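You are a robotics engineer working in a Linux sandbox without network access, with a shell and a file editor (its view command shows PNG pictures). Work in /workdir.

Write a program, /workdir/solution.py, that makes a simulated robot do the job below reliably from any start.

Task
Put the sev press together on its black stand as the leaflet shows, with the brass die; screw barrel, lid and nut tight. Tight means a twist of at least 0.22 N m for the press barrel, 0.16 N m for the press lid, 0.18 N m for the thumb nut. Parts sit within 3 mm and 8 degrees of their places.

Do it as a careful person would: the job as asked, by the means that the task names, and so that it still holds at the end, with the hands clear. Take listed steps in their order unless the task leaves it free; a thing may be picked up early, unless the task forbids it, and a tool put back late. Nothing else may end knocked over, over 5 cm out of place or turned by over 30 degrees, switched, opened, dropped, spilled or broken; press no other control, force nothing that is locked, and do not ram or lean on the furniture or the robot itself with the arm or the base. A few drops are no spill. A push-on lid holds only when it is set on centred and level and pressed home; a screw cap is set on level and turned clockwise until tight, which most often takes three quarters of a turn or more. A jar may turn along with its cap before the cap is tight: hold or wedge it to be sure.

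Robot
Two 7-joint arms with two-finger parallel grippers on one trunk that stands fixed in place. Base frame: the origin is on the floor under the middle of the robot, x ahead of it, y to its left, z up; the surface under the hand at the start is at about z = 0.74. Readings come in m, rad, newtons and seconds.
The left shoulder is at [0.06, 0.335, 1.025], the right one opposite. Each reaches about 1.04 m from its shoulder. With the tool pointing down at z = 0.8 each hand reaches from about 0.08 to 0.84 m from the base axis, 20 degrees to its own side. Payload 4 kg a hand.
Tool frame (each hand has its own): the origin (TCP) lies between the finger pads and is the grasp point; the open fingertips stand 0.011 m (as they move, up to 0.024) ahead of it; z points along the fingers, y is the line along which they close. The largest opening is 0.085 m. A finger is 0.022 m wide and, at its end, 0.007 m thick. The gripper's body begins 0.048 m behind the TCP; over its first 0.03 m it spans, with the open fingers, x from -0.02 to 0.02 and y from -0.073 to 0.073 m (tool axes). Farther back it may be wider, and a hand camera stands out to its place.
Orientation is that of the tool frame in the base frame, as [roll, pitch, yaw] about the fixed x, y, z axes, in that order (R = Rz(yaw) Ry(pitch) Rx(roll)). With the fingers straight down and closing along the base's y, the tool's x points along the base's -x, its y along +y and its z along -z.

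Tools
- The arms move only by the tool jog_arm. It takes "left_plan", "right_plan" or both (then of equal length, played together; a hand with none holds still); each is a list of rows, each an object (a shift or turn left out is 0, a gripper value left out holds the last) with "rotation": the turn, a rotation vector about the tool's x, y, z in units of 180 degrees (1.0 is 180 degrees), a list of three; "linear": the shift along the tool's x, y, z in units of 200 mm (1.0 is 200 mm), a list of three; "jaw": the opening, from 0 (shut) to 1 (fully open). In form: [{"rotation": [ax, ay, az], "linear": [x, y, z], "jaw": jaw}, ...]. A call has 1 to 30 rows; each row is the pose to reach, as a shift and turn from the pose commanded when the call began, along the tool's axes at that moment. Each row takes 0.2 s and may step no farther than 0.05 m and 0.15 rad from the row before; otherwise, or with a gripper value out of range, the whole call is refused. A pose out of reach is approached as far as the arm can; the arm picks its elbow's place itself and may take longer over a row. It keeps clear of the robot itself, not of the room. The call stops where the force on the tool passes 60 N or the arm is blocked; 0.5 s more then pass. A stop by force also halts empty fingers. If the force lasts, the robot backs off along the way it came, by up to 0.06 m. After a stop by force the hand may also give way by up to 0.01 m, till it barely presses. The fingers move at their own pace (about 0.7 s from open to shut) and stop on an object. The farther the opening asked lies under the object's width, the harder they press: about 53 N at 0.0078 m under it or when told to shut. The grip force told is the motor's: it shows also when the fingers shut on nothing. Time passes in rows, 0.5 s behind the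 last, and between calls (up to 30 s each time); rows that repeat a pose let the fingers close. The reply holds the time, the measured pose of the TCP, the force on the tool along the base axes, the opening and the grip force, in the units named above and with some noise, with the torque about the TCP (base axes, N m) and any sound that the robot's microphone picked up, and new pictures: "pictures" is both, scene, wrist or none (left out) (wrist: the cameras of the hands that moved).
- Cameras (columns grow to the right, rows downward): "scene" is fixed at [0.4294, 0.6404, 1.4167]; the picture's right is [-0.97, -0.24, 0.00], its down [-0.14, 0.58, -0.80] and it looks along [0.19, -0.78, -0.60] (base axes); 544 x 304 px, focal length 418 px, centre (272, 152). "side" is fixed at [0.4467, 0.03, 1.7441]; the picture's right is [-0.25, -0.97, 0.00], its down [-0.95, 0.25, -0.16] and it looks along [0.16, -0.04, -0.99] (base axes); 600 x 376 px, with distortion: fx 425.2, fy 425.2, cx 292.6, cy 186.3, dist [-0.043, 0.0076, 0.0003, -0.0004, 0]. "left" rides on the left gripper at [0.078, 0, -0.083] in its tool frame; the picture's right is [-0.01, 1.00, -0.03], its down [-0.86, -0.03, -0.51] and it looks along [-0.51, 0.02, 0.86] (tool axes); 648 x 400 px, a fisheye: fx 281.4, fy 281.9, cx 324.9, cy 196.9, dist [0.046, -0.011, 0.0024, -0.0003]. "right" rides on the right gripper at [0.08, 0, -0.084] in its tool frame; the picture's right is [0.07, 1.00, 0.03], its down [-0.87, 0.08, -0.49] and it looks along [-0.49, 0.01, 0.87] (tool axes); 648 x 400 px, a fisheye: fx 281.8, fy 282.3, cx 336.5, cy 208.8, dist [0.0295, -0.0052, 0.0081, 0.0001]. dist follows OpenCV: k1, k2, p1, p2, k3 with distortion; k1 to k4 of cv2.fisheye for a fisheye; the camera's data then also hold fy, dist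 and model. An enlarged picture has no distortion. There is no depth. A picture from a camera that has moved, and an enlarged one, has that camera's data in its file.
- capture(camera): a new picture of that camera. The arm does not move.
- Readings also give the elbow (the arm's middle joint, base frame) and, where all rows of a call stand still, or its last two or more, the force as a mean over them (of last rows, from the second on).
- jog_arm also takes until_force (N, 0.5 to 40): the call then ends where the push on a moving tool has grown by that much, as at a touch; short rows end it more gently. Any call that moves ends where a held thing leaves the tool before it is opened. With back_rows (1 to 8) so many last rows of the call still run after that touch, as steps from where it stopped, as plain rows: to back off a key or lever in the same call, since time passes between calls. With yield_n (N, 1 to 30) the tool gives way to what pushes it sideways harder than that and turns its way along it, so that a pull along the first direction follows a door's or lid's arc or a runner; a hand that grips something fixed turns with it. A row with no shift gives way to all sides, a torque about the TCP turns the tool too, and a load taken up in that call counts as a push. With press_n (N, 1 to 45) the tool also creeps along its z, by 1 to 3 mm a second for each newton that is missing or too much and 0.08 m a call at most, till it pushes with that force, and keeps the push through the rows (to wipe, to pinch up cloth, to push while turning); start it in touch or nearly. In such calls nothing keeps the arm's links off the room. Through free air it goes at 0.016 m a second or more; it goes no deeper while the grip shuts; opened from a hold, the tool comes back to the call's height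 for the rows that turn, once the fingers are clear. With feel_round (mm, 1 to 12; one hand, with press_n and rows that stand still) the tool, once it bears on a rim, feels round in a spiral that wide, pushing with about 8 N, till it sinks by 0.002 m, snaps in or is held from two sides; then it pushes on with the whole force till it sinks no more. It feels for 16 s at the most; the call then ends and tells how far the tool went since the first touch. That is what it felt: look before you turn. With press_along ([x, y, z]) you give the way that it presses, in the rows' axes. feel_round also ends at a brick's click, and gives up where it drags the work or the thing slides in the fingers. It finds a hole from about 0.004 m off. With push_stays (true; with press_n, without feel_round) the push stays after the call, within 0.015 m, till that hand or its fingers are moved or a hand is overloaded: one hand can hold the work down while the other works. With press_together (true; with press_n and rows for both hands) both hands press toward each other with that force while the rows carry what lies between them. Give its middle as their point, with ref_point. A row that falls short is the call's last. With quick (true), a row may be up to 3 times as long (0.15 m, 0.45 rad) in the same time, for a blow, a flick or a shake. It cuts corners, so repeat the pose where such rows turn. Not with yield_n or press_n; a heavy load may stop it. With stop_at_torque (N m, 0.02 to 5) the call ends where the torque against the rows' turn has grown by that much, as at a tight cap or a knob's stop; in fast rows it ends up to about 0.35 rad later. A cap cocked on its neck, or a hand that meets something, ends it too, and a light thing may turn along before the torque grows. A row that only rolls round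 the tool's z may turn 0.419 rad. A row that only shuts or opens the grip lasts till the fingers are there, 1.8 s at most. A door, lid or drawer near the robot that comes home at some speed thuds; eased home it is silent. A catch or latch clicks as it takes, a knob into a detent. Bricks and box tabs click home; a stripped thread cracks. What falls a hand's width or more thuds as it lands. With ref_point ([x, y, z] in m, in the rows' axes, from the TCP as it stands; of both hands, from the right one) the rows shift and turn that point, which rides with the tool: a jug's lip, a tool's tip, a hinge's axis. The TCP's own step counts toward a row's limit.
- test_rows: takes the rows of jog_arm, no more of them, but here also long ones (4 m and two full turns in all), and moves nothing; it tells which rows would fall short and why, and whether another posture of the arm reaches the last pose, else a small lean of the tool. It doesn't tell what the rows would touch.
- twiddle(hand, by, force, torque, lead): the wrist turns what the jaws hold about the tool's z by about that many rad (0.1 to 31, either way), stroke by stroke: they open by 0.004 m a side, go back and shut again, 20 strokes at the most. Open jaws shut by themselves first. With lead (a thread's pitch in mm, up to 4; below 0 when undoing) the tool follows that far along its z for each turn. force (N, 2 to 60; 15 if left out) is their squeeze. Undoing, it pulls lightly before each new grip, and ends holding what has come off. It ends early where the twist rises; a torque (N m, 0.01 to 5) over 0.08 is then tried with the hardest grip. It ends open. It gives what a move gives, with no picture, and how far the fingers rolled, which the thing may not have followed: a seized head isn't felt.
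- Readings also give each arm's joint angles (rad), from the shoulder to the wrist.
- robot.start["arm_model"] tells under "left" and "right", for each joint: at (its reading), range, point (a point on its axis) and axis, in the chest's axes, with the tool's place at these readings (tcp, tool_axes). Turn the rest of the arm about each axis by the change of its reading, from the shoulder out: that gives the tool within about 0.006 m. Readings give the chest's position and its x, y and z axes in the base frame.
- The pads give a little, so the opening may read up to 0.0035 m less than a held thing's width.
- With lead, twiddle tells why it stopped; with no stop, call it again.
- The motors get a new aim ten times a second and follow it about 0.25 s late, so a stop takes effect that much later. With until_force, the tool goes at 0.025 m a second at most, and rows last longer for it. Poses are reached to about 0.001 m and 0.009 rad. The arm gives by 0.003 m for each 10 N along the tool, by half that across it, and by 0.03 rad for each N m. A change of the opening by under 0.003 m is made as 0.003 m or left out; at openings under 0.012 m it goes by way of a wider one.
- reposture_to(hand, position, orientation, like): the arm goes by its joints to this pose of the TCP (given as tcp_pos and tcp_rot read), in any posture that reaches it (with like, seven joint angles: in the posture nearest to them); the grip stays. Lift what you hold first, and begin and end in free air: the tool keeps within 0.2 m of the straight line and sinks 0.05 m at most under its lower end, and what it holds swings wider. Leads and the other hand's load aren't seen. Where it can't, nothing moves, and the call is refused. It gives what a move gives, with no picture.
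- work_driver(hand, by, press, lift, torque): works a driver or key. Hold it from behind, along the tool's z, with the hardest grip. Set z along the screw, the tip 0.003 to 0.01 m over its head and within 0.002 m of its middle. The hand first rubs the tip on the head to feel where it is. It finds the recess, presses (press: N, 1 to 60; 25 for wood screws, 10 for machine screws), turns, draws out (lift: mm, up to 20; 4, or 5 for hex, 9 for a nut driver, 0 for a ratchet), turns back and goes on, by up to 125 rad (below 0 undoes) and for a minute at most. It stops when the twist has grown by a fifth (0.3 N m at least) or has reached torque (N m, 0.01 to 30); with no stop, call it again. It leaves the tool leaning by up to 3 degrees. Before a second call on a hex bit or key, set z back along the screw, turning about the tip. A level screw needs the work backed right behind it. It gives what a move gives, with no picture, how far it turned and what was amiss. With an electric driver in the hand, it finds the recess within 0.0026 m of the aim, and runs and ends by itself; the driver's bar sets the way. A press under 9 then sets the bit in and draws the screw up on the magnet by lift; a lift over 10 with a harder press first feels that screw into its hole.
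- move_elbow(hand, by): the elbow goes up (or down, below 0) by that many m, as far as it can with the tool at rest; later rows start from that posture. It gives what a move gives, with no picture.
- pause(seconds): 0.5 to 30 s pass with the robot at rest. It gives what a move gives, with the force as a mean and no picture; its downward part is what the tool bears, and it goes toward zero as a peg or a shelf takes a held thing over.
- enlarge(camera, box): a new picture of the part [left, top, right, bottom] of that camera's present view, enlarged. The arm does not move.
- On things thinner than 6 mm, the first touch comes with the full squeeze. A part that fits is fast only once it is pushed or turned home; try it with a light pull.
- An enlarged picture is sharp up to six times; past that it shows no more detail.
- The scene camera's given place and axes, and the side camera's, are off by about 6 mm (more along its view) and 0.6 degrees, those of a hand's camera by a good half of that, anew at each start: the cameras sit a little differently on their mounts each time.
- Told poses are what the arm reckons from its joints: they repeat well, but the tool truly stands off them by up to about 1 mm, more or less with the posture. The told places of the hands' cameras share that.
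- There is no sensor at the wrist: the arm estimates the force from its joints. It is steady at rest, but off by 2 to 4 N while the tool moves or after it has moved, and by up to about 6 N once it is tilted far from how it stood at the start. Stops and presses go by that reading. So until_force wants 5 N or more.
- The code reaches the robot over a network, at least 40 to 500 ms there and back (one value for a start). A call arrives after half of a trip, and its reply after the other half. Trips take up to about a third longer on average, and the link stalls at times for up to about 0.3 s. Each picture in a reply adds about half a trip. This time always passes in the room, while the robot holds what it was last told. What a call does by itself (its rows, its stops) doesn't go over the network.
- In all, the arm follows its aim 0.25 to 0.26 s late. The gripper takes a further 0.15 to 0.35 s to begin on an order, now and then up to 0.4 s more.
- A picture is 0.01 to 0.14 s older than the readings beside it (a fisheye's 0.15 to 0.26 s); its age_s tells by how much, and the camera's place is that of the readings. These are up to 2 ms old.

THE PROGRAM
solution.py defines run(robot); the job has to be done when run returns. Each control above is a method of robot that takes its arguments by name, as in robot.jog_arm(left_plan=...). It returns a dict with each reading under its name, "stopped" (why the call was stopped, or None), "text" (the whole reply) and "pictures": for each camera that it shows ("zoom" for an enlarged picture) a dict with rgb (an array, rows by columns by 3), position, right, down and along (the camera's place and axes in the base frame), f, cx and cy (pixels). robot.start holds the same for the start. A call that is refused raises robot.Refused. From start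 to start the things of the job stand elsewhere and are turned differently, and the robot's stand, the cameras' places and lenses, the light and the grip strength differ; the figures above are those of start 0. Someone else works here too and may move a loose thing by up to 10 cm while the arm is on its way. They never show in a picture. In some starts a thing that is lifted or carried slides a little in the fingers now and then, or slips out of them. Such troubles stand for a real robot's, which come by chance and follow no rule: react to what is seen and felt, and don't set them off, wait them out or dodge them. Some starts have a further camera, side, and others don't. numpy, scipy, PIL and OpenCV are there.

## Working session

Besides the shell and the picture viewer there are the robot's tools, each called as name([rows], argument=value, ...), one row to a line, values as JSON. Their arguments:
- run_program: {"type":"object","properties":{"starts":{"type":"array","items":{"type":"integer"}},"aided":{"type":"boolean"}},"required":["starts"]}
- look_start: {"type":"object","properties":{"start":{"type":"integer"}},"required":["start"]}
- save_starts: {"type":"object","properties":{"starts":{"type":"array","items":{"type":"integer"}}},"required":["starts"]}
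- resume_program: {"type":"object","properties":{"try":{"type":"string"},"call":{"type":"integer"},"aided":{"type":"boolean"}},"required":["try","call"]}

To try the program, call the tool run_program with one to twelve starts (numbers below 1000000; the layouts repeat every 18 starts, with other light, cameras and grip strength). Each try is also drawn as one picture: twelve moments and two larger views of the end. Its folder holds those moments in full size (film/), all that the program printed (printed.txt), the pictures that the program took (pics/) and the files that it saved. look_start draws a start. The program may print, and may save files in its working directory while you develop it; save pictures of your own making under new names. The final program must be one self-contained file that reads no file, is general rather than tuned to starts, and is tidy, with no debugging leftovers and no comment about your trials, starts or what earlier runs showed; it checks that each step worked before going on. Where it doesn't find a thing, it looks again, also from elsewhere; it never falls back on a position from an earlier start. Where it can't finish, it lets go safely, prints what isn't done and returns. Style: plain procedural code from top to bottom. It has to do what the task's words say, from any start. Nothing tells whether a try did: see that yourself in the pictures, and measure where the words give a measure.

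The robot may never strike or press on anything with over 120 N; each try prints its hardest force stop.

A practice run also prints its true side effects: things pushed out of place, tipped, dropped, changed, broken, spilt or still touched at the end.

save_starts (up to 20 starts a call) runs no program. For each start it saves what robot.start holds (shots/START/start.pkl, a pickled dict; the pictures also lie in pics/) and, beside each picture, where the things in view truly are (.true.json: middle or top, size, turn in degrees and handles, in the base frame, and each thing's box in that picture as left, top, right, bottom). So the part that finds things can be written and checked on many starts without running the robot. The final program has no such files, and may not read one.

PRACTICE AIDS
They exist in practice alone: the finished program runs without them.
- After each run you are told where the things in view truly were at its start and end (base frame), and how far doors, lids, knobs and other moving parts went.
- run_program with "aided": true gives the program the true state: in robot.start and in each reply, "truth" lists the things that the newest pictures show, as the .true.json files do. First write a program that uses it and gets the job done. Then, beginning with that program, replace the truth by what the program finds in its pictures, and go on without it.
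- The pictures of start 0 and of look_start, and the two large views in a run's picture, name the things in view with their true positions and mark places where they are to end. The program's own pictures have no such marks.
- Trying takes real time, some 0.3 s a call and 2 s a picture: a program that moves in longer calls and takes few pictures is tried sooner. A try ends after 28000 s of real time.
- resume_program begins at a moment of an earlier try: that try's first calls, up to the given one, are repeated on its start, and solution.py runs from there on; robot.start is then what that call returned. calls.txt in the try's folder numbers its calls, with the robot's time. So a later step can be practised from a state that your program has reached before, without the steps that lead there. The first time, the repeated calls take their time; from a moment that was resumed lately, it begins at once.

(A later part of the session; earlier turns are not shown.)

```bash
cd /workdir && cat src/h_steps.py
```

```text
# ---------------------------------------------------------------- taking parts and setting them down

def settle(hand, pose, point=np.zeros(3)):
    """Goes to a pose nearby, and corrects it till a point that rides with the tool is in its place."""
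    wanted = placed(pose, point)
    for _ in range(4):
        if move(hand, pose, pose, step=0.02)["stopped"]:
            raise Trouble(f"the {hand} arm was stopped: {S.read['stopped']}")
        place, turn = tool(hand)
        miss = wanted - place - turn @ point
        if np.linalg.norm(miss) < 0.0004:
            break
        pose = shifted(pose, np.clip(miss, -0.003, 0.003))
    note("settle", _, miss * 1000)


def lower(hand, by, step=0.002):
    """Goes straight down, no farther than the first touch."""
    return move(hand, shifted(pose_of(hand), -UP * by), step=step, until_force=7)["stopped"]


def reach_for(hand, part, pose):
    """Brings the open fingers round a part, after a last look from just above it. Returns the part as seen then."""
    name = part.name
    travel(hand, shifted(pose, UP * HOVER), open_gap(name))
    view = close_view(hand, middle_of(part), max(part.stance[2:]) / 2 + margin_of(name))
    seen = locate([view], name, part.place, part.turn, 0.005, [0.003, 0.003, 0.0003, 0.002, 0.002, 0.02])
    seen.stance, seen.floor = part.stance, part.floor
    note("last look", name, seen.score, (seen.place - part.place) * 1000)
    if seen.score < 0.7 * PARTS[name].sure:
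        raise Trouble(f"the {name} is no longer where it was")
    twist = wrap(twist_of(seen.turn) - twist_of(part.turn))
    settle(hand, shifted(grasp_pose(seen, pose[3] + twist, *pose[4:]), UP * 0.02))
    if lower(hand, 0.028, 0.001) if is_thin(part) else lower(hand, 0.02, 0.004):
        left = tool(hand)[0][2] - pose[2]
        note("  touched", left, S.read[hand + "_ft_force"])
        move(hand, shifted(pose_of(hand), UP * (0.0002 if is_thin(part) else 0.0007)))
        if left > 0.004:
            raise Trouble(f"the fingers met something on their way to the {name}")
    return seen


def load_view(hand):
    hold, (place, turn) = S.holds[hand], tool(hand)
    return close_view(hand, place + turn @ hold.middle, span_of(hold.name) / 2 + margin_of(hold.name) + 0.004)


def see_load(hand, views, reach, twists):
    """How a part seems to lie in the fingers, in views that the hand took wherever it was."""
    hold, (place, turn) = S.holds[hand], tool(hand)
    for view in views:
        carried = turn @ view.tool[1].T
        view.eye, view.axes, view.tool = place + carried @ (view.eye - view.tool[0]), carried @ view.axes, (place, turn)
    foot, own = load_at(hold, place, turn)
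    if hold.name == "buffer":
        own = own * [gap_of(hand) / PARTS["buffer"].width, 1.01, 1]
    part = locate(views, hold.name, foot, own, reach, [0.002, 0.002, 0.0007, 0.002, 0.002, 0.015], twists, frame=turn[:, [2, 0, 1]])
    seen = hold_of(part, place, turn)
    seen.score = part.score
    return seen


def along_sight(hand, seen, expected, doubt):
    """Shifts a seen point in depth, which a camera tells poorly, to suit what is expected along each base axis."""
    sight = (seen - camera_on(hand)) / np.linalg.norm(seen - camera_on(hand))
    effect, miss = (tool(hand)[1] @ vector / doubt for vector in (sight, expected - seen))
    return seen + sight * (effect @ miss) / (effect @ effect + 0.004 ** -2)


def draw_out(hand, goal, gap):
    """Draws what the fingers have gripped out to a pose. If it is stuck, they open and go there without it."""
    if move(hand, shifted(pose_of(hand), UP * 0.002), goal, step=0.005, until_force=20)["stopped"]:
        grip(hand, gap)
        S.holds.pop(hand, None)
        move(hand, goal, step=0.005, until_force=20)
        raise Trouble("what the fingers had gripped is stuck")


def take(hand, part, pose):
    kind = PARTS[part.name]
    S.tried.append(pose)
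    S.missed.append(part.place)
    part = reach_for(hand, part, pose)
    gap = grip(hand, kind.width - kind.squeeze)
    if part.name != "buffer" and not (-0.0045 < gap - kind.width < 0.003 and force_of(hand) > 3):
        raise Trouble(f"the fingers did not close on the {part.name}")
    S.missed.clear()
    hold = S.holds[hand] = hold_of(part, *tool(hand))
    hold.middle[1] = OFF_CENTRE.get(part.name, 0)
    hold.seen = see_load(hand, [load_view(hand)], 0.004, [0])
    note("  first", hold.seen.score, (hold.seen.middle - hold.middle) * 1000, hold.seen.lean - hold.lean, gap, S.read[hand + "_grip_force"])
    if hold.seen.score > 0.8 * kind.sure:
        hold.middle = along_sight(hand, hold.seen.middle, hold.middle, [0.0015, 0.0015, 0.0004])
    else:
        hold.seen.middle, hold.seen.lean = hold.middle, hold.lean
    if part.floor > S.table:
        draw_out(hand, shifted(pose_of(hand), UP * 0.02), hold.gap)


def check_load(hand, views):
    """Makes sure that a part is still in the fingers, and allows for how it has slid."""
    hold = S.holds[hand]
    seen, slid = see_load(hand, views, 0.003, [0]), see_load(hand, views, 0.014, np.linspace(-0.4, 0.4, 21))
    note("load", hold.name, seen.score, slid.score, gap_of(hand), S.read[hand + "_grip_force"])
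    if slid.score > seen.score + 0.1:
        seen = slid
    if seen.score < 0.6 * max(hold.seen.score, PARTS[hold.name].sure):
        raise Trouble(f"the {hold.name} does not show in the fingers")
    pads, swing = UP * (tip(gap_of(hand)) - 0.012), seen.lean - hold.seen.lean
    expected = pads + tilted(-swing) @ (hold.seen.middle - pads)
    note("  raw change", (seen.middle - hold.seen.middle) * 1000, swing)
    seen.middle = along_sight(hand, seen.middle, expected, [0.001, 0.001, 0.003])
    note("  change", (seen.middle - hold.seen.middle) * 1000, swing)
    hold.middle, hold.lean, hold.seen = hold.middle + seen.middle - hold.seen.middle, hold.lean + swing, seen
    note("  mid", tool(hand)[0] + tool(hand)[1] @ hold.middle)
    return hold


def release(hand, gap):
    """Opens the fingers and lifts them off a part."""
    grip(hand, gap)
    S.holds.pop(hand, None)
    move(hand, within_reach(hand, shifted(pose_of(hand), UP * HOVER)), step=0.015)


def set_down(hand):
    """Lays the held part on a free spot of the table."""
    hold = S.holds[hand]
    ends = [shifted(pose, UP * 0.02) for cost, pose in sorted(ends_on_table(hand, hold), key=lambda end: end[0]) if cost < np.inf]
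    end = next((end for end in ends if can_follow(hand, route(hand, pose_of(hand), end, riding(hand, hold.gap)))), None)
    note("set down", hold.name, end)
    if end is None:
        raise Trouble(f"there is no place to lay the {hold.name} down")
    travel(hand, end)
    lower(hand, 0.038)
    if end[5]:   # the lower finger is drawn out from under the part
        grip(hand, gap_of(hand) + 0.004)
        back = shifted(pose_of(hand), toward(end[3] - QUARTER) * 0.04 * np.sign(end[5]) + UP * 0.003)
        move(hand, back, np.r_[back[:3] + UP * HOVER, end[3:5], 0], step=0.005)
    release(hand, hold.gap)
    move(hand, within_reach(hand, shifted(pose_of(hand), UP * 0.15)))


def snatch(part):
    """Pinches a part that lies awkwardly, and draws it out. Returns the hand that has it."""
    for cost, hand, start, pose, width in rough_grasps(part)[:40]:
        points, way = hand_points(width + 0.012), steps(start, [pose], 0.005)
        note("snatch", part.name, hand, cost, pose, width, clearance(start, points))
        if clearance(start, points) > 0.004 and can_pass(hand, start, way, points):
            S.tried.append(pose)
            travel(hand, start, width + 0.012)
            if play({hand: way}, until_force=7)["stopped"] or is_thin(part) and lower(hand, 0.006, 0.001):
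                move(hand, shifted(pose_of(hand), UP * 0.0002))
            note("  at", (tool(hand)[0] - pose[:3]) * 1000, bool(S.read["stopped"]))
            soft = part.name == "buffer" or part.name == "ring" and width > 0.045
            gap = grip(hand, width * (0.7 if soft else 0.2))
            hold = hold_of(part, *tool(hand))
            hold.gap = max(width, gap) + 0.012
            note("  gap", gap, S.read[hand + "_grip_force"])
            draw_out(hand, start, hold.gap)
            if gap_of(hand) < 0.001 or not soft and force_of(hand) < 3:
                raise Trouble(f"the fingers missed the {part.name}")
            S.holds[hand] = hold
            return hand
    S.hemmed += [name for name, other in S.lying.items() if name != part.name and apart(middle_of(other), part.place) < 0.17]
    raise Trouble(f"there is no way to take the {part.name}")


def foot_height(hand):
    return load_at(S.holds[hand], *tool(hand))[0][2] - S.axis[hand][2]


def downward(hand):
    return (-S.aim[hand][1][2]).tolist()


def aim_point(hand, name):
    """The point of the table under the neck, die, barrel or stud that is to take a part."""
    guide, axis = PARTS[name].guide, S.axis[hand]
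    if not guide:
        return np.r_[(axis + S.fitted.place)[:2] / 2, axis[2]]
    foot = axis + UP * (NECK if guide == "neck" else PARTS.get(guide, PARTS["plunger"]).home)
    view = close_view(hand, foot + UP * height_of(guide), 0.02 if guide == "stud" else 0.036)
    fit = locate([view], guide, foot, LEVEL, 0.004, [0.002, 0.002, 0.0002, 0.001, 0.001, 0.001])
    note("aim", guide, fit.score, (fit.place - foot) * 1000)
    return np.r_[fit.place[:2], axis[2]] if fit.score > 0.35 else axis


def turn_onto_square(hand, centre):
    """Turns the handle under a light push till it sinks over the plunger's square. Tells whether it did."""
    home = PARTS["handle"].home
    for _ in range(8):
        if foot_height(hand) < home + 0.011:
            lower(hand, foot_height(hand) - home)
            return True
        way = [swung(pose_of(hand), centre, -SIDE[hand] * 0.05 * k) for k in range(1, 6)]
        play({hand: way}, press_n=6, press_along=downward(hand))
        note("square", foot_height(hand), S.read["stopped"])
    move(hand, shifted(pose_of(hand), UP * 0.002))
    play({hand: [swung(pose_of(hand), centre, SIDE[hand] * 0.1 * k) for k in range(1, 21)]})
    return False


def turn_along_stand(hand):
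    """Turns the held handle as nearly along the stand as the arm allows."""
    pose, centre = pose_of(hand), load_at(S.holds[hand], *tool(hand))[0]
    angles = wrap(2 * (S.long_side - pose[3])) / 2 + np.arange(-20, 21) * np.pi / 18
    for angle in sorted(angles[abs(angles) < 2], key=lambda angle: abs(np.sin(pose[3] + angle - S.long_side)) + 0.03 * abs(angle)):
        way = [swung(pose, centre, part) for part in np.linspace(0, angle, 20)]
        lifted = shifted(way[-1], UP * HOVER)
        if strain(hand, lifted) < 1.2 and can_follow(hand, way + [lifted]):
            play({hand: way})
            return


def feel_down(hand, centre, end):
    """Lets the held part down to a height, trying a little to each side where it catches. Tells whether it got there."""
    name = S.holds[hand].name
    kind, middle = PARTS[name], pose_of(hand)
    beyond = 0.012 if kind.pitch else 0.003 * (name == "ring")   # these go on till they touch
    for tries, nudge in enumerate(NUDGES):
        lower(hand, foot_height(hand) - end + beyond)
        note("down", name, tries, foot_height(hand), bool(S.read["stopped"]), S.read[hand + "_ft_force"])
        doubt = 0.001 * tries + (0.006 if name in ("barrel", "plunger", "buffer") else 0.0022)
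        if foot_height(hand) < end + min(doubt, max((kind.entry - end) / 2, 0.0022)):
            return True
        if name == "handle" and foot_height(hand) < kind.entry - 0.008 and turn_onto_square(hand, centre):
            return True
        move(hand, shifted(pose_of(hand), UP * 0.003))
        middle[2:] = pose_of(hand)[2:]
        move(hand, shifted(middle, nudge))
    return False


def ease_to_middle(hand, name):
    """Eases a part that may hang askew to the middle, from two sides, so that it falls home."""
    kind, axis = PARTS[name], S.axis[hand]
    width = kind.width + 2 * OFF_CENTRE.get(name, 0) + 0.0006
    for swing in (0.75, -0.75):
        poses = [pads_on(axis, axis[2] + kind.home + kind.corner, width, bearing(hand, axis) + swing, lean) for lean in (0.2, 0.35, 0.5)]
        pose = min(poses, key=lambda pose: strain(hand, shifted(pose, UP * HOVER)) + pose[4])
        travel(hand, shifted(pose, UP * HOVER), 0.08)
        settle(hand, shifted(pose, UP * 0.022))
        if not lower(hand, 0.022, 0.004):
            grip(hand, width)
            aside = 0.0012 * axes(*pose[3:])[:, 1]
            move(hand, *(shifted(pose_of(hand), aside * sign) for sign in (1, -1, 0)), step=0.0005)
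        release(hand, max(gap_of(hand), 0.066))


def slide_on(hand, heading):
    """Brings the held part over the press and lets it down till it rests there."""
    hold = S.holds[hand]
    name, kind = hold.name, PARTS[hold.name]
    above, aside = UP * (kind.entry + HOVER), spin(heading) @ [-0.042, SIDE[hand] * 0.026, 0]
    for _ in range(2):
        travel(hand, within_reach(hand, upright_at(hold, S.axis[hand] + above + aside, heading)))
        centre, first = aim_point(hand, name), load_view(hand)
        pose = upright_at(hold, centre + above, heading)
        move(hand, pose, pose, step=0.03)
        check_load(hand, [first, load_view(hand)])
        settle(hand, upright_at(hold, centre + UP * (kind.entry + 0.005), heading), load_at(hold, np.zeros(3), LEVEL)[0])
        if feel_down(hand, centre, kind.rest + LET_FALL.get(name, 0)):
            return
        move(hand, shifted(pose_of(hand), UP * (kind.entry + HOVER - foot_height(hand))), step=0.01)
    raise Trouble(f"the {name} would not go on")


def on_press(hand, name):
    """Looks for a part on the press. Returns it with its height, or None."""
    kind, axis = PARTS[name], S.axis[hand]
    top = axis + UP * (kind.rest + height_of(name))
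    radius = {"barrel": 0.055, "plunger": 0.03}.get(name, span_of(name) / 2 + margin_of(name))
    park(OTHER[hand])
    views = look_closely(hand, top, radius, max(kind.entry + axis[2] - top[2], 0) + 0.17)
    shape, askew, caught = ("stud", 0.002, []) if name == "plunger" else (name, 0.05, [kind.entry])
    slack, twists = [0.003, 0.003, 0.003, askew, askew, 0.03], HALF_ROUND if name == "handle" else [0]
    fits = [locate(views, shape, axis + UP * height, LEVEL, 0.005, slack, twists)
            for height in np.r_[kind.home:kind.rest + (0.021 if name == "handle" else 0.009):0.003, caught]]
    if name == "ring":   # it may hang askew over the die
        fits += [locate(views, name, axis + UP * (kind.rest + 0.003), tilted(tilt), 0.017, slack, ALL_ROUND)
                 for tilt in (0.35, 0.5, 0.65)]
    part = max(fits, key=lambda fit: fit.score)
    part.name, part.floor, part.height = name, part.place[2], part.place[2] - axis[2]
    part.stance = next(stance for stance in LOOKS[name][1][::-1] if stance[0] == 0)
    note("on press", name, part.score, (part.place - axis) * 1000, np.arccos(part.turn[2, 2]), twist_of(part.turn))
    if part.score < {"barrel": 0.6, "washer": 0.6, "nut": 0.48}.get(name, kind.sure):
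        return None
    if name in ("handle", "nut"):
        handle = part if name == "handle" else locate(views, "handle", axis + UP * PARTS["handle"].home, LEVEL, 0.003, LOOSE, HALF_ROUND)
        note("  handle", handle.score, np.degrees(twist_of(handle.turn) + QUARTER) % 180, np.degrees(S.long_side))
        if handle.score > 0.3:
            S.handle = twist_of(handle.turn) + QUARTER
    return part


def seated(hand, part, height):
    return (part and part.height < height + (0.0025 if part.name == "die" else 0.004)
            and apart(part.place, S.axis[hand]) < 0.003 and part.turn[2, 2] > np.cos(0.1))


def eased_on_press(hand, name):
    """A part as it sits on the press, eased to the middle if need be, or None."""
    part = on_press(hand, name)
    hooked = part and part.turn[2, 2] < np.cos(0.25)
    if name in ("die", "ring", "plunger") and not hooked and not seated(hand, part, PARTS[name].rest):
        ease_to_middle(hand, name)
        part = on_press(hand, name)
    return part


# ---------------------------------------------------------------- screwing

TIGHT = {"barrel": 0.22, "lid": 0.16, "nut": 0.18}   # N m


def steady_handle(hand):
    """Grips the handle by its end and turns it along the stand."""
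    axis = S.axis[hand] + UP * (PARTS["handle"].home + 0.009)
    now, wanted = (min((line, line + np.pi), key=lambda way: SIDE[hand] * np.sin(way)) for line in (S.handle, S.long_side))
    pose = pads_on(axis - toward(now) * 0.047, 0, 0.022, outward(hand, axis, now), 1.1)
    travel(hand, shifted(pose, UP * HOVER - toward(now) * 0.01), 0.04)
    settle(hand, pose)
    if not 0.0175 < grip(hand, 0.016) < 0.026:
        raise Trouble("the fingers did not close on the handle")
    play({hand: [swung(pose_of(hand), axis, angle) for angle in np.linspace(0, wrap(wanted - now), 16)]})
    S.handle = wanted


def best_stroke(hand, part):
    """The headings between which the hand swings, and its lean."""
    points, other = hand_points(open_gap(part.name)), OTHER[hand]
    other_hand = cKDTree(placed(pose_of(other), hand_points(gap_of(other))))
    headings, strokes = bearing(hand, part.place) + OFF_BEARING, []
    for lean in (0.35, 0.5, 0.65):
        poses = [grasp_pose(part, heading, lean) for heading in headings]
        costs = [strain(hand, pose) + crowding(clearance(pose, points[points[:, 2] < -0.07]))
                 + crowding(other_hand.query(placed(pose, points[points[:, 2] < -0.02]))[0].min() - 0.015) for pose in poses]
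        strokes += [(max(costs[k:k + span + 1]) - 0.25 * span + abs(lean - 0.5), headings[k + span], headings[k], lean)
                    for span in range(3, 11) for k in range(len(headings) - span)]
    note("stroke", np.array(min(strokes)))
    if min(strokes)[0] == np.inf:
        raise Trouble(f"there is no room to turn the {part.name}")
    return min(strokes)[1:]


def twist_on(hand, part):
    """The torque with which a part turns back against a hand, but for the readings' drift."""
    own, other = ((S.read[which + "_torque"] + np.cross(tool(which)[0] - part.place, S.read[which + "_ft_force"]))[2]
                  for which in (hand, OTHER[hand]))
    return (own - other) / 2 if part.name == "nut" else own   # the other hand holds against the nut


def screw(hand, part):
    """Turns a part clockwise till the pads slip on it, with enough twist in most of the last strokes."""
    name, kind, axis = part.name, PARTS[part.name], S.axis[hand]
    part.place = axis + UP * (kind.rest if part.height > kind.rest - 0.003 else max(part.height, kind.home))
    part.turn = LEVEL
    first, last, lean = best_stroke(hand, part)
    part = reach_for(hand, part, grasp_pose(part, (first + last) / 2, lean))
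    part.place[2] = axis[2] + kind.home - 0.0012
    lead, turned, squeeze, twists = kind.pitch / (2 * np.pi), 0.0, 0.005, [0] * 9
    thread = (kind.rest - kind.home) / lead

    def pose_at(heading):
        return shifted(grasp_pose(part, heading, lean), UP * lead * (heading - last))

    while np.median(twists[-5:]) < TIGHT[name] + 0.05 and np.median(twists[-9:]) < TIGHT[name]:
        if turned > thread + 22:
            if np.median(twists[-9:]) < TIGHT[name] / 2:
                raise Trouble(f"the {name} did not come tight")
            S.doubts.append(f"in the hardest grip the pads slip on the {name} at about {np.median(twists[-9:]):.2f} N m")
            break
        play({hand: [pose_at(pose[3]) for pose in steps(pose_of(hand), [pose_at(first)] * 2)]})
        if abs(grip(hand, kind.width - squeeze) - kind.width) > 0.004 or force_of(hand) < 3:
            raise Trouble(f"the fingers did not close on the {name}")
        if name == "nut" and force_of(OTHER[hand]) < 3:
            raise Trouble("the handle has slipped out of the fingers")
        squeeze = 0.012 if turned > thread + 9 else np.clip(squeeze * 35 / force_of(hand), 0.004, 0.012)
        if play({hand: [pose_at(heading) for heading in np.linspace(first, last, 18)[1:]]})["stopped"]:
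            raise Trouble(f"the {hand} arm was stopped while turning: {S.read['stopped']}")
        if gap_of(hand) < kind.width - 0.005:
            raise Trouble(f"the fingers have slid off the {name}")
        turned += first - last
        loaded = twist_on(hand, part)
        note("stroke", turned, False, 0, force_of(hand), squeeze)
        grip(hand, kind.width + 0.011)
        twists.append(loaded - twist_on(hand, part))
        note("twist", twists[-1])
    release(hand, open_gap(name))
```

```bash
cd /workdir && cat src/i_job.py
```

```text
# ---------------------------------------------------------------- the job

PATIENCE = 4500   # seconds, after which a mishap ends the work


def measure_up(shift):
    """Finds the stand, and with its neck how each camera really sits. Tells whether that worked."""
    found = find_stand(survey(shift))
    if not found:
        return False
    neck, S.long_side = found
    S.middle = neck[1]
    pad_views = {hand: close_view(hand, tool(hand)[0], 0.062) for hand in HANDS}
    fits = {}
    for hand in HANDS:
        park(OTHER[hand])
        views = []
        for swing, lean, distance, ahead in ((-1.5, 0.3, 0.26, 0), (-0.7, 0.7, 0.26, -0.03), (0, 0.5, 0.33, 0),
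                                             (0, 0.1, 0.25, 0), (0.7, 0.7, 0.26, -0.03), (1.5, 0.3, 0.26, 0)):
            heading = bearing(hand, neck) + swing
            travel(hand, viewpoint(hand, neck + UP * distance + toward(heading) * ahead, heading, lean))
            views.append(close_view(hand, neck, 0.042))
        fits[hand] = fit_mount(pad_views[hand], views, neck)
        if not fits[hand]:
            return False
        note("mount", hand, fits[hand][0] * 1000, fits[hand][1])
    S.mount = {hand: fit[0] for hand, fit in fits.items()}
    S.axis = {hand: fit[1] - UP * NECK for hand, fit in fits.items()}
    S.stand = np.mean(list(S.axis.values()), 0)
    S.table = S.stand[2]
    return True


def shift_aside(part):
    """Moves a part to a free spot, and turns it toward its usual stance."""
    way = plan(part, False) if lies_well(part) else None
    if way:
        take(way[0], part, way[1])
    set_down(way[0] if way else snatch(part))


def take_stock():
    """Tells the press's nut from others like it, and notes the parts that the growing press would hem in."""
    views = look_round(SURVEY_SHIFTS[0])
    found = {name: candidates(views, name, LOOKS[name][1][0]) for name in PARTS}
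    kit = np.mean([S.stand] + [parts[0].place for name, parts in found.items() if parts and name != "nut"], 0)
    nuts = sorted((nut for nut in found["nut"] if nut.merit > 0.55 * found["nut"][0].merit),
                  key=lambda nut: np.linalg.norm(nut.place - kit))
    note("stock", *[np.array([part.merit for part in parts[:2]]).round(2) for parts in found.values()], *[nut.place for nut in nuts])
    while nuts and nuts[0].merit < PARTS["nut"].sure and inspect(nuts[0]).score < PARTS["nut"].sure:
        del nuts[0]
    found["nut"], S.nut, S.decoys["nut"] = nuts, nuts[0].place if nuts else kit, [nut.place for nut in nuts[1:]]
    for name in ("lid", "buffer", "handle", "nut"):
        for part in found[name][:1]:
            map_room(list(PARTS)[:list(PARTS).index(name)], part)
            if off_plate(part.place) < 0.1 and not any(cost < 1.8 and -0.01 < pose[4] < 0.8 for cost, _, pose in grasps(part)):
                S.hemmed.append(name)
    note("hemmed", S.hemmed)


def let_go():
    """Sets down whatever a hand still holds, and takes both out of the way."""
    for hand in list(S.holds):
        with suppress(Trouble, S.robot.Refused):
            set_down(hand)
    S.holds.clear()
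    for hand in sorted(HANDS, key=lambda hand: -tool(hand)[0][2]):
        if gap_of(hand) < FULL_GAP - 0.005:
            grip(hand, gap_of(hand) + 0.022)
        for _ in range(3):
            with suppress(Trouble, S.robot.Refused):
                S.aim[hand] = tool(hand)
                park(hand, afresh=True)
                break
        else:
            straighten(hand)


def set_on(hand, part, grasp, heading):
    """Takes a part and sets it on the press. Returns it as it sits there."""
    name = part.name
    take(hand, part, grasp)
    slide_on(hand, heading)
    if name == "handle":
        turn_along_stand(hand)
        S.handle = pose_of(hand)[3]
    release(hand, open_gap(name))
    map_room(S.built + [name], part)
    part = eased_on_press(hand, name)
    if not part:
        raise Trouble(f"the {name} did not stay on the press")
    return part


def fetch(name, disturbed):
    """Finds a part and brings it to the press. Returns the hand, and the part as it sits there."""
    for _ in range(5):
        part = find(name)
        way = plan(part, True) if lies_well(part) and (stands(part) or name == "barrel") else None
        if way:
            break
        shift_aside(part)
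    else:
        raise Trouble(f"the {name} won't lie so that it can be set on")
    hand, grasp, end = way
    for last in S.built[-1:] * disturbed:
        if last not in TIGHT and not any(seated(which, on_press(which, last), PARTS[last].rest) for which in (hand, OTHER[hand])):
            S.built.pop()
            raise Trouble(f"the {last} has been knocked out of its place")
        park(OTHER[hand])
    return hand, set_on(hand, part, grasp, end[3])


def set_anew(hand, part):
    """Lifts a part that has caught on the press, and sets it on again."""
    if part.name == "ring":   # a grip on a ring that hangs askew is good only for taking it off
        part.floor = S.table + PARTS["ring"].entry
        set_down(snatch(part))
        raise Trouble("the ring hung askew over the die")
    headings = bearing(hand, S.stand) + OFF_BEARING
    if part.name == "handle":
        headings = outward(hand, S.stand, S.handle + np.array([0, np.pi]))
    grasp = min((grasp_pose(part, heading, PARTS[part.name].lean) for heading in headings),
                key=lambda pose: strain(hand, shifted(pose, UP * (PARTS[part.name].entry + HOVER - part.height))))
    return set_on(hand, part, grasp, grasp[3])


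def tighten(hand, part):
    """Screws a part tight. Returns it as it sits then."""
    name = part.name
    park(hand)
    if name == "nut":
        steady_handle(OTHER[hand])
    screw(hand, part)
    if name == "nut":
        let_go()
    part = on_press(hand, name)
    if not seated(hand, part, PARTS[name].home):
        raise Trouble(f"the {name} is not screwed home")
    if name == "nut" and abs(np.sin(S.handle - S.long_side)) > 0.08:
        raise Trouble("the handle does not lie along the stand")
    return part


def fit_part(name, disturbed):
    """Fits a part. After a mishap, it may be on the press already."""
    part = None
    if disturbed:
        hand = HANDS[S.mishaps % 2]
        map_room(S.built + [name])
        part = eased_on_press(hand, name)
    if not part:
        hand, part = fetch(name, disturbed)
    if not seated(hand, part, PARTS[name].rest):
        part = set_anew(hand, part)
    if not seated(hand, part, PARTS[name].rest):
        raise Trouble(f"the {name} does not sit in its place")
    S.fitted = tighten(hand, part) if name in TIGHT else part
    S.built.append(name)


def assemble(disturbed=False):
    """Moves the hemmed parts out, then fits all in their order. After a mishap it takes up the work again."""
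    while len(S.built) < len(PARTS):
        try:
            if S.hemmed:
                shift_aside(find(S.hemmed.pop()))
            else:
                fit_part(list(PARTS)[len(S.built)], disturbed)
                disturbed = False
        except (Trouble, S.robot.Refused) as trouble:
            note("TROUBLE", trouble)
            S.mishaps += 1
            if S.mishaps > 16 or S.read["t"] > PATIENCE:
                raise
            print(f"{trouble}; trying again")
            let_go()
            disturbed = True


def run(robot):
    begin(robot)
    try:
        for hand in HANDS:
            straighten(hand)
        if not any(measure_up(shift) for shift in SURVEY_SHIFTS):
            raise Lost("the stand is nowhere to be seen")
        take_stock()
        assemble()
        print("The press is together, " + ("but " + "; ".join(S.doubts) if S.doubts else "with barrel, lid and nut tight") + ".")
    except (Lost, Trouble, robot.Refused) as reason:
        print(f"Not done: {', '.join(name for name in PARTS if name not in S.built)} ({reason}).")
    let_go()
```

```bash
cd /workdir && cat mk.sh && cat src/a_motion.py src/b_vision.py
```

```text
#!/bin/bash
cd /workdir; cat src/[a-y]_*.py "$@" > solution.py; python -c "import solution" && rm -rf __pycache__
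"""Puts the sev press together on its stand, working from the pictures of the two hand cameras."""
from contextlib import suppress
from itertools import product
from types import SimpleNamespace

import cv2
import numpy as np
from scipy import ndimage
from scipy.optimize import least_squares
from scipy.spatial import cKDTree
from scipy.spatial.transform import Rotation

UP = np.array([0.0, 0.0, 1.0])
LEVEL = np.eye(3)
QUARTER = np.pi / 2
HANDS = ("left", "right")
OTHER = {"left": "right", "right": "left"}
SIDE = {"left": 1.0, "right": -1.0}
FULL_GAP = 0.085
UPPER_ARM, FOREARM = 0.42, 0.315
WRIST_BACK = 0.31      # from the TCP back to the wrist joint
ARM_REACH = 0.722      # from the shoulder to the wrist joint, with a reserve
ARM_FOLDED = 0.4       # with the wrist joint nearer than this, the elbow swings out

S = SimpleNamespace()  # the robot, its last readings and all that has been found out so far


class Trouble(Exception):
    """A step did not go as planned, and may be tried again."""


class Lost(Exception):
    """The job can't go on."""


# ---------------------------------------------------------------- poses and moves
# A pose is [x, y, z, heading, lean, roll]. The camera stands on the side of the heading, and the
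# fingers swing toward that side by the lean. With no roll they close along a level line.

def wrap(angle):
    return (angle + np.pi) % (2 * np.pi) - np.pi


def toward(heading):
    return np.array([np.cos(heading), np.sin(heading), 0.0])


def spin(angle):
    return Rotation.from_rotvec(UP * angle).as_matrix()


def tilted(angle):
    return Rotation.from_rotvec([0, angle, 0]).as_matrix()


def axes(heading, lean, roll=0.0):
    return Rotation.from_euler("ZXY", [heading, roll, -lean]).as_matrix() * [1, -1, -1]


def apart(one, other):
    return np.hypot(one[0] - other[0], one[1] - other[1])


def shifted(pose, by):
    return np.r_[pose[:3] + by, pose[3:]]


def swung(pose, centre, angle):
    """A pose turned about the upright line through a centre."""
    return np.r_[centre + spin(angle) @ (pose[:3] - centre), pose[3] + angle, pose[4:]]


def bearing(hand, point):
    return np.arctan2(point[1] - S.shoulder[hand][1], point[0] - S.shoulder[hand][0])


def outward(hand, point, heading):
    """A heading, counted so that the wrist never turns through its stop."""
    return bearing(hand, point) + wrap(heading - bearing(hand, point))


def tool(hand):
    """The measured place and axes of a tool."""
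    turn = Rotation.from_euler("xyz", S.read[hand + "_tcp_rot"])
    return np.array(S.read[hand + "_tcp_pos"]), turn.as_matrix()


def pose_of(hand):
    """The pose that a hand was last sent to."""
    place, turn = S.aim[hand]
    heading, roll, back = Rotation.from_matrix(turn * [1, -1, -1]).as_euler("ZXY")
    return np.r_[place, outward(hand, place, heading), -back, roll]


def call(name, **arguments):
    reply = getattr(S.robot, name)(**arguments)
    if "left_tcp_pos" in reply:
        S.read = reply
    return reply


def steps(start, poses, step=0.045, turn=0.14):
    """Cuts the way through some poses into pieces that are short enough for rows."""
    out = []
    for pose in poses:
        change = pose - start
        angle = np.linalg.norm(change[3:]) * (1 + max(abs(start[5]), abs(pose[5])) / 2)
        count = int(max(np.linalg.norm(change[:3]) / step, angle / turn) - 1e-6) + 1
        out += [start + change * (k + 1) / count for k in range(count)]
        start = pose
    return out


def rows_for(hand, poses, gap=None):
    place, turn = S.aim[hand]
    rows = []
    for pose in poses:
        rotation = Rotation.from_matrix(turn.T @ axes(*pose[3:])).as_rotvec()
        rows.append({"linear": (turn.T @ (pose[:3] - place) / 0.2).tolist(), "rotation": (rotation / np.pi).tolist()})
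        if gap is not None:
            rows[-1]["jaw"] = float(np.clip(gap / FULL_GAP, 0, 1))
    return rows


def arm_at(hand, joints):
    """For some joint angles: the tool's place and axes, and a point on each joint's axis and its direction."""
    model, shift, turn, points, lines = S.arms[hand], S.chest, LEVEL, [], []
    swings = Rotation.from_rotvec((joints - model["at"])[:, None] * model["axis"]).as_matrix()
    for point, line, swing in zip(model["point"], model["axis"], swings):
        points.append(shift + turn @ point)
        lines.append(turn @ line)
        shift, turn = points[-1] - turn @ swing @ point, turn @ swing
    return shift + turn @ model["tcp"], turn @ np.transpose(model["tool_axes"]), np.array(points), np.array(lines)


def off_walls(points):
    return np.minimum(points[..., 1] - S.walls[0], S.walls[1] - points[..., 1])


def safe_rows(hand, poses):
    """How many poses an arm can go through before its elbow nears a wall, its joints moving no more than they must."""
    joints, (low, high) = np.array(S.read[hand + "_joint angles"]), np.transpose(S.arms[hand]["range"])
    low, high = np.minimum(low + 0.15, joints), np.maximum(high - 0.15, joints)
    least = min(off_walls(arm_at(hand, joints)[2][3]) - 0.002, 0.085)
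    for count, pose in enumerate(poses):
        for share in (3, 2, 1, 1):
            place, turn, points, lines = arm_at(hand, joints)
            miss = np.r_[pose[:3] - place, Rotation.from_matrix(axes(*pose[3:]) @ turn.T).as_rotvec()]
            effect = np.hstack([np.cross(lines, place - points), lines])
            joints += effect @ np.linalg.solve(effect.T @ effect + 1e-4 * np.eye(6), miss / share)
        swerve = min(0.6 * abs(joints - np.clip(joints, low, high)).max(), 0.11)   # to spare a joint its stop
        if off_walls(points[3]) - swerve < least:
            return count
    return np.inf


def raise_elbow(hand):
    with suppress(S.robot.Refused):
        call("move_elbow", hand=hand, by=0.3)


def play(ways, gap=None, **options):
    """Plays lists of row poses, one for each hand that moves, and ends at the first stop."""
    count, last = max(len(way) for way in ways.values()), 0
    while last < count:
        first, last = last, min(last + 30, count)
        for hand, way in ways.items():
            if safe_rows(hand, way[first:first + 3]) < 3:
                note("   >> elbow guard", hand, np.array(S.read[hand + "_elbow"]), S.walls)
                raise_elbow(hand)
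            last = min(last, first + safe_rows(hand, way[first:last]))
            if last == first:
                raise Trouble(f"the {hand} elbow would come too near a wall")
        parts = {hand: [way[min(k, len(way) - 1)] for k in range(first, last)] for hand, way in ways.items()}
        plans = {hand + "_plan": rows_for(hand, part, gap) for hand, part in parts.items()}
        reply = call("jog_arm", **plans, **{**options, **({"pictures": "none"} if last < count else {})})
        for hand, part in parts.items():
            S.aim[hand] = (part[-1][:3], axes(*part[-1][3:]))
            if reply["stopped"] or "press_n" in options or f"{hand} hand out of reach" in reply["text"]:
                S.aim[hand] = tool(hand)
        if "left the tool" in str(reply["stopped"]):
            S.holds.clear()
            raise Trouble("a part has slipped out of the fingers")
        if reply["stopped"]:
            break
    return reply


def move(hand, *poses, gap=None, step=0.045, turn=0.14, **options):
    return play({hand: steps(pose_of(hand), poses, step, turn)}, gap, **options)


def can_follow(hand, poses):
    chosen = [poses[k] for k in np.unique(np.linspace(0, len(poses) - 1, 30).astype(int))]
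    try:
        text = call("test_rows", **{hand + "_plan": rows_for(hand, chosen)})["text"]
    except S.robot.Refused:
        return False
    note("test", text[:150])
    return "every row is in reach" in text and safe_rows(hand, poses) >= len(poses)


def gap_of(hand):
    return S.read[hand + "_finger_gap"]


def force_of(hand):
    return S.read[hand + "_grip_force"]


def grip(hand, gap):
    call("jog_arm", **{hand + "_plan": [{"jaw": float(np.clip(gap / FULL_GAP, 0, 1))}]})
    return gap_of(hand)


def stretch(hand, pose):
    """How far the wrist joint is from the shoulder."""
    return np.linalg.norm(pose[:3] - axes(*pose[3:])[:, 2] * WRIST_BACK - S.shoulder[hand])


def strain(hand, pose):
    """How awkward a pose is for an arm with its elbow up; infinite where it can't be had."""
    turn = axes(*pose[3:])
    wrist = pose[:3] - turn[:, 2] * WRIST_BACK
    length = stretch(hand, pose)
    if not ARM_FOLDED - 0.07 < length <= ARM_REACH:
        return np.inf
    slope = (np.arcsin((wrist - S.shoulder[hand])[2] / length)
             - np.arccos((length ** 2 + FOREARM ** 2 - UPPER_ARM ** 2) / (2 * length * FOREARM)))
    forearm = (toward(bearing(hand, wrist)) * np.cos(slope) + UP * np.sin(slope)) @ turn
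    bend, roll = np.arccos(forearm[2]), np.arctan2(forearm[1], forearm[0])
    if bend > 1.9 or abs(roll) > 2.7:
        return np.inf
    return 15 * max(length - 0.69, ARM_FOLDED + 0.02 - length, 0) + 3 * max(0.35 - bend, 0) + 0.12 * roll ** 2


def within_reach(hand, pose):
    """The pose, shifted toward the shoulder or away from it as far as needed."""
    pose = pose.copy()
    for _ in range(20):
        length = stretch(hand, pose)
        excess = length - np.clip(length, ARM_FOLDED - 0.07, ARM_REACH)
        if excess == 0:
            break
        pose[:3] -= (excess + 0.0005 * np.sign(excess)) * toward(bearing(hand, pose))
    return pose


def begin(robot):
    S.robot, S.read = robot, robot.start
    S.chest, S.arms = np.array(robot.start["chest position"]), robot.start["arm_model"]
    S.shoulder = {hand: S.chest + S.arms[hand]["point"][1] for hand in HANDS}
    S.aim = {hand: tool(hand) for hand in HANDS}
    S.mount = {hand: np.zeros(6) for hand in HANDS}
    S.wide, S.table_tone, S.axis, S.lying, S.holds = {}, {}, {}, {}, {}
    S.built, S.tried, S.missed, S.hemmed, S.doubts = [], [], [], [], []
    S.decoys = {name: [] for name in PARTS}
    S.mishaps = 0
    S.handle = 0.0
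    S.table = 0.74
    S.middle = 0.1
    S.walls = GRID[0, [0, -1], 1]
    S.room = np.ones((*GRID.shape[:2], 1))


def rest_pose(hand):
    return np.array([0.46, S.middle + SIDE[hand] * 0.29, 1.06, 0, 0.3, 0])


def straighten(hand):
    """Brings an arm to rest by its joints, with the elbow up and a little inward."""
    pose, side = rest_pose(hand), SIDE[hand]
    for swivel in (1.2, 1.1, 1.3, 0.8, 0.4):
        with suppress(S.robot.Refused):
            call("reposture_to", hand=hand, position=pose[:3].tolist(),
                 orientation=Rotation.from_matrix(axes(*pose[3:])).as_euler("xyz").tolist(),
                 like=[-swivel * side, 0.2, -swivel * side, 1.8, 0.2 * side, 1.05, 0])
            S.aim[hand] = (pose[:3], axes(*pose[3:]))
            note("straighten", hand, swivel, S.read[hand + "_elbow"])
            return


def elbow_out(hand):
    """How far an elbow has swung outward from the upright plane through the shoulder and the wrist."""
    place, turn = tool(hand)
    return (S.read[hand + "_elbow"] - S.shoulder[hand]) @ toward(bearing(hand, place - turn[:, 2] * WRIST_BACK) + SIDE[hand] * QUARTER)


# ---------------------------------------------------------------- pictures

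TONE_STEP = 0.00005   # gradients are kept as whole numbers of such steps, to save memory


def mounted(view, mount):
    """The place and axes of a view's camera, with a shift and turn on its bracket."""
    turn = view.tool[1]
    twist = turn @ Rotation.from_rotvec(mount[3:]).as_matrix() @ turn.T
    return view.told_eye + turn @ mount[:3], twist @ view.told_axes


def tone_of(view):
    return np.log(view.rgb.astype(np.float32) + 12)


def make_view(hand, picture, held_at, gap):
    view = SimpleNamespace(hand=hand, lens=picture, rgb=np.asarray(picture["rgb"]), tool=held_at)
    view.told_eye = np.array(picture["position"], float)
    view.told_axes = np.column_stack([picture[key] for key in ("right", "down", "along")])
    view.eye, view.axes = mounted(view, S.mount[hand])
    smooth = cv2.GaussianBlur(tone_of(view), (0, 0), 0.7 if "model" in picture else 1.2)
    du, dv = cv2.Sobel(smooth, -1, 1, 0) / 8, cv2.Sobel(smooth, -1, 0, 1) / 8
    view.du, view.dv = (np.round(change / TONE_STEP).astype(np.int16) for change in (du, dv))
    uu, vv, uv = (du ** 2).sum(2), (dv ** 2).sum(2), (du * dv).sum(2)
    view.slope = np.sqrt(uu + vv)
    view.grain = max(float(np.percentile(view.slope, 25)), 0.002)
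    view.edges = {0: np.dstack([uu - vv, 2 * uv]) / (uu + vv + (5 * view.grain) ** 2)[..., None]}
    view.clear = np.ones_like(view.slope)
    for box in finger_boxes(gap):
        blank(view, held_at[0] + box_points(-box[0], *box, 0.02) @ held_at[1].T)
    return view


def blank(view, corners):
    """Marks what a convex thing covers in a view as hidden."""
    cv2.fillConvexPoly(view.clear, cv2.convexHull(np.clip(project(view, corners), -9000, 9000).astype(np.int32)), 0)


def project(view, points, camera=None):
    eye, turn = camera or (view.eye, view.axes)
    lens = view.lens
    local = (points - eye) @ turn
    if lens.get("model") == "fisheye":
        off = np.hypot(local[..., 0], local[..., 1]) + 1e-12
        angle = np.arctan2(off, local[..., 2])
        scale = angle * np.polyval([*lens["dist"][::-1], 1], angle ** 2) / off
    else:
        scale = 1 / np.maximum(local[..., 2], 1e-4)
    focal = np.array([lens["f"], lens.get("fy", lens["f"])])
    return local[..., :2] * scale[..., None] * focal + [lens["cx"] - 0.5, lens["cy"] - 0.5]


def read_at(image, pixels, outside=0.0):
    """An image's values at a two-dimensional array of pixel places."""
    return cv2.remap(image, pixels.astype(np.float32), None, cv2.INTER_LINEAR,
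                     borderMode=cv2.BORDER_CONSTANT, borderValue=(outside,) * 4)


def disc(radius):
    span = np.arange(-int(radius), int(radius) + 1)
    return (np.hypot(*np.meshgrid(span, span)) <= radius).astype(np.uint8)


def colour_against(view, ground):
    """How much lighter, redder and yellower than some ground each pixel is."""
    red, green, blue = cv2.split(cv2.GaussianBlur(tone_of(view), (0, 0), 0.6) - ground)
    return np.dstack([(red + green + blue) / 3, red - green, green - blue])


def mark_table(view):
    """Finds the bare table in a wide view, and every pixel's colour as against the table's."""
    calm = (cv2.GaussianBlur(view.slope, (0, 0), 0.8) < 2.5 * view.grain + 0.012).astype(np.uint8)
    calm[view.rgb.max(2) < 25] = 0
    count, labels, stats, _ = cv2.connectedComponentsWithStats(cv2.erode(calm, disc(3)), connectivity=4)
    height, width = calm.shape
    middle = np.bincount(labels[:height * 3 // 4, width // 4:width * 3 // 4].ravel(), minlength=count)
    core = (labels == 1 + middle[1:].argmax()).astype(np.uint8)
    tone = tone_of(view)
    small = cv2.resize(np.dstack([tone, np.ones_like(view.slope)]) * core[..., None], None,
                       fx=0.25, fy=0.25, interpolation=cv2.INTER_AREA)
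    spread = sum(cv2.GaussianBlur(small, (0, 0), size) * share for size, share in ((2, 1), (6, 0.03), (40, 0.001)))
    ground = cv2.resize(spread[..., :3] / (spread[..., 3:] + 1e-12), (width, height))
    S.table_tone[view.hand] = np.median(tone[core > 0], 0)
    view.colour, view.bare = colour_against(view, ground), cv2.dilate(core, disc(4.5)).astype(np.float32)


def wide_view(hand, reply):
    S.wide[hand] = make_view(hand, reply["pictures"][hand], tool(hand), gap_of(hand))
    return S.wide[hand]


def close_view(hand, point, radius):
    """An enlarged picture of what lies round a point."""
    wide, (place, turn) = S.wide[hand], tool(hand)
    as_then = wide.tool[0] + wide.tool[1] @ turn.T @ (point - place)
    half = min(radius / np.linalg.norm(as_then - wide.eye) * wide.lens["f"], 190)
    middle = np.clip(project(wide, as_then), half, np.array(wide.rgb.shape[1::-1]) - half)
    reply = call("enlarge", camera=hand, box=[int(value) for value in np.r_[middle - half, middle + half]])
    return make_view(hand, reply["pictures"]["zoom"], tool(hand), gap_of(hand))


def camera_on(hand):
    """Where a hand's camera is, in the tool's frame."""
    wide = S.wide[hand]
    return wide.tool[1].T @ (wide.eye - wide.tool[0])


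def viewpoint(hand, eye, heading, lean):
    """The pose that brings a hand's camera to a place, or near it."""
    return within_reach(hand, np.r_[eye - axes(heading, lean) @ camera_on(hand), heading, lean, 0])
```

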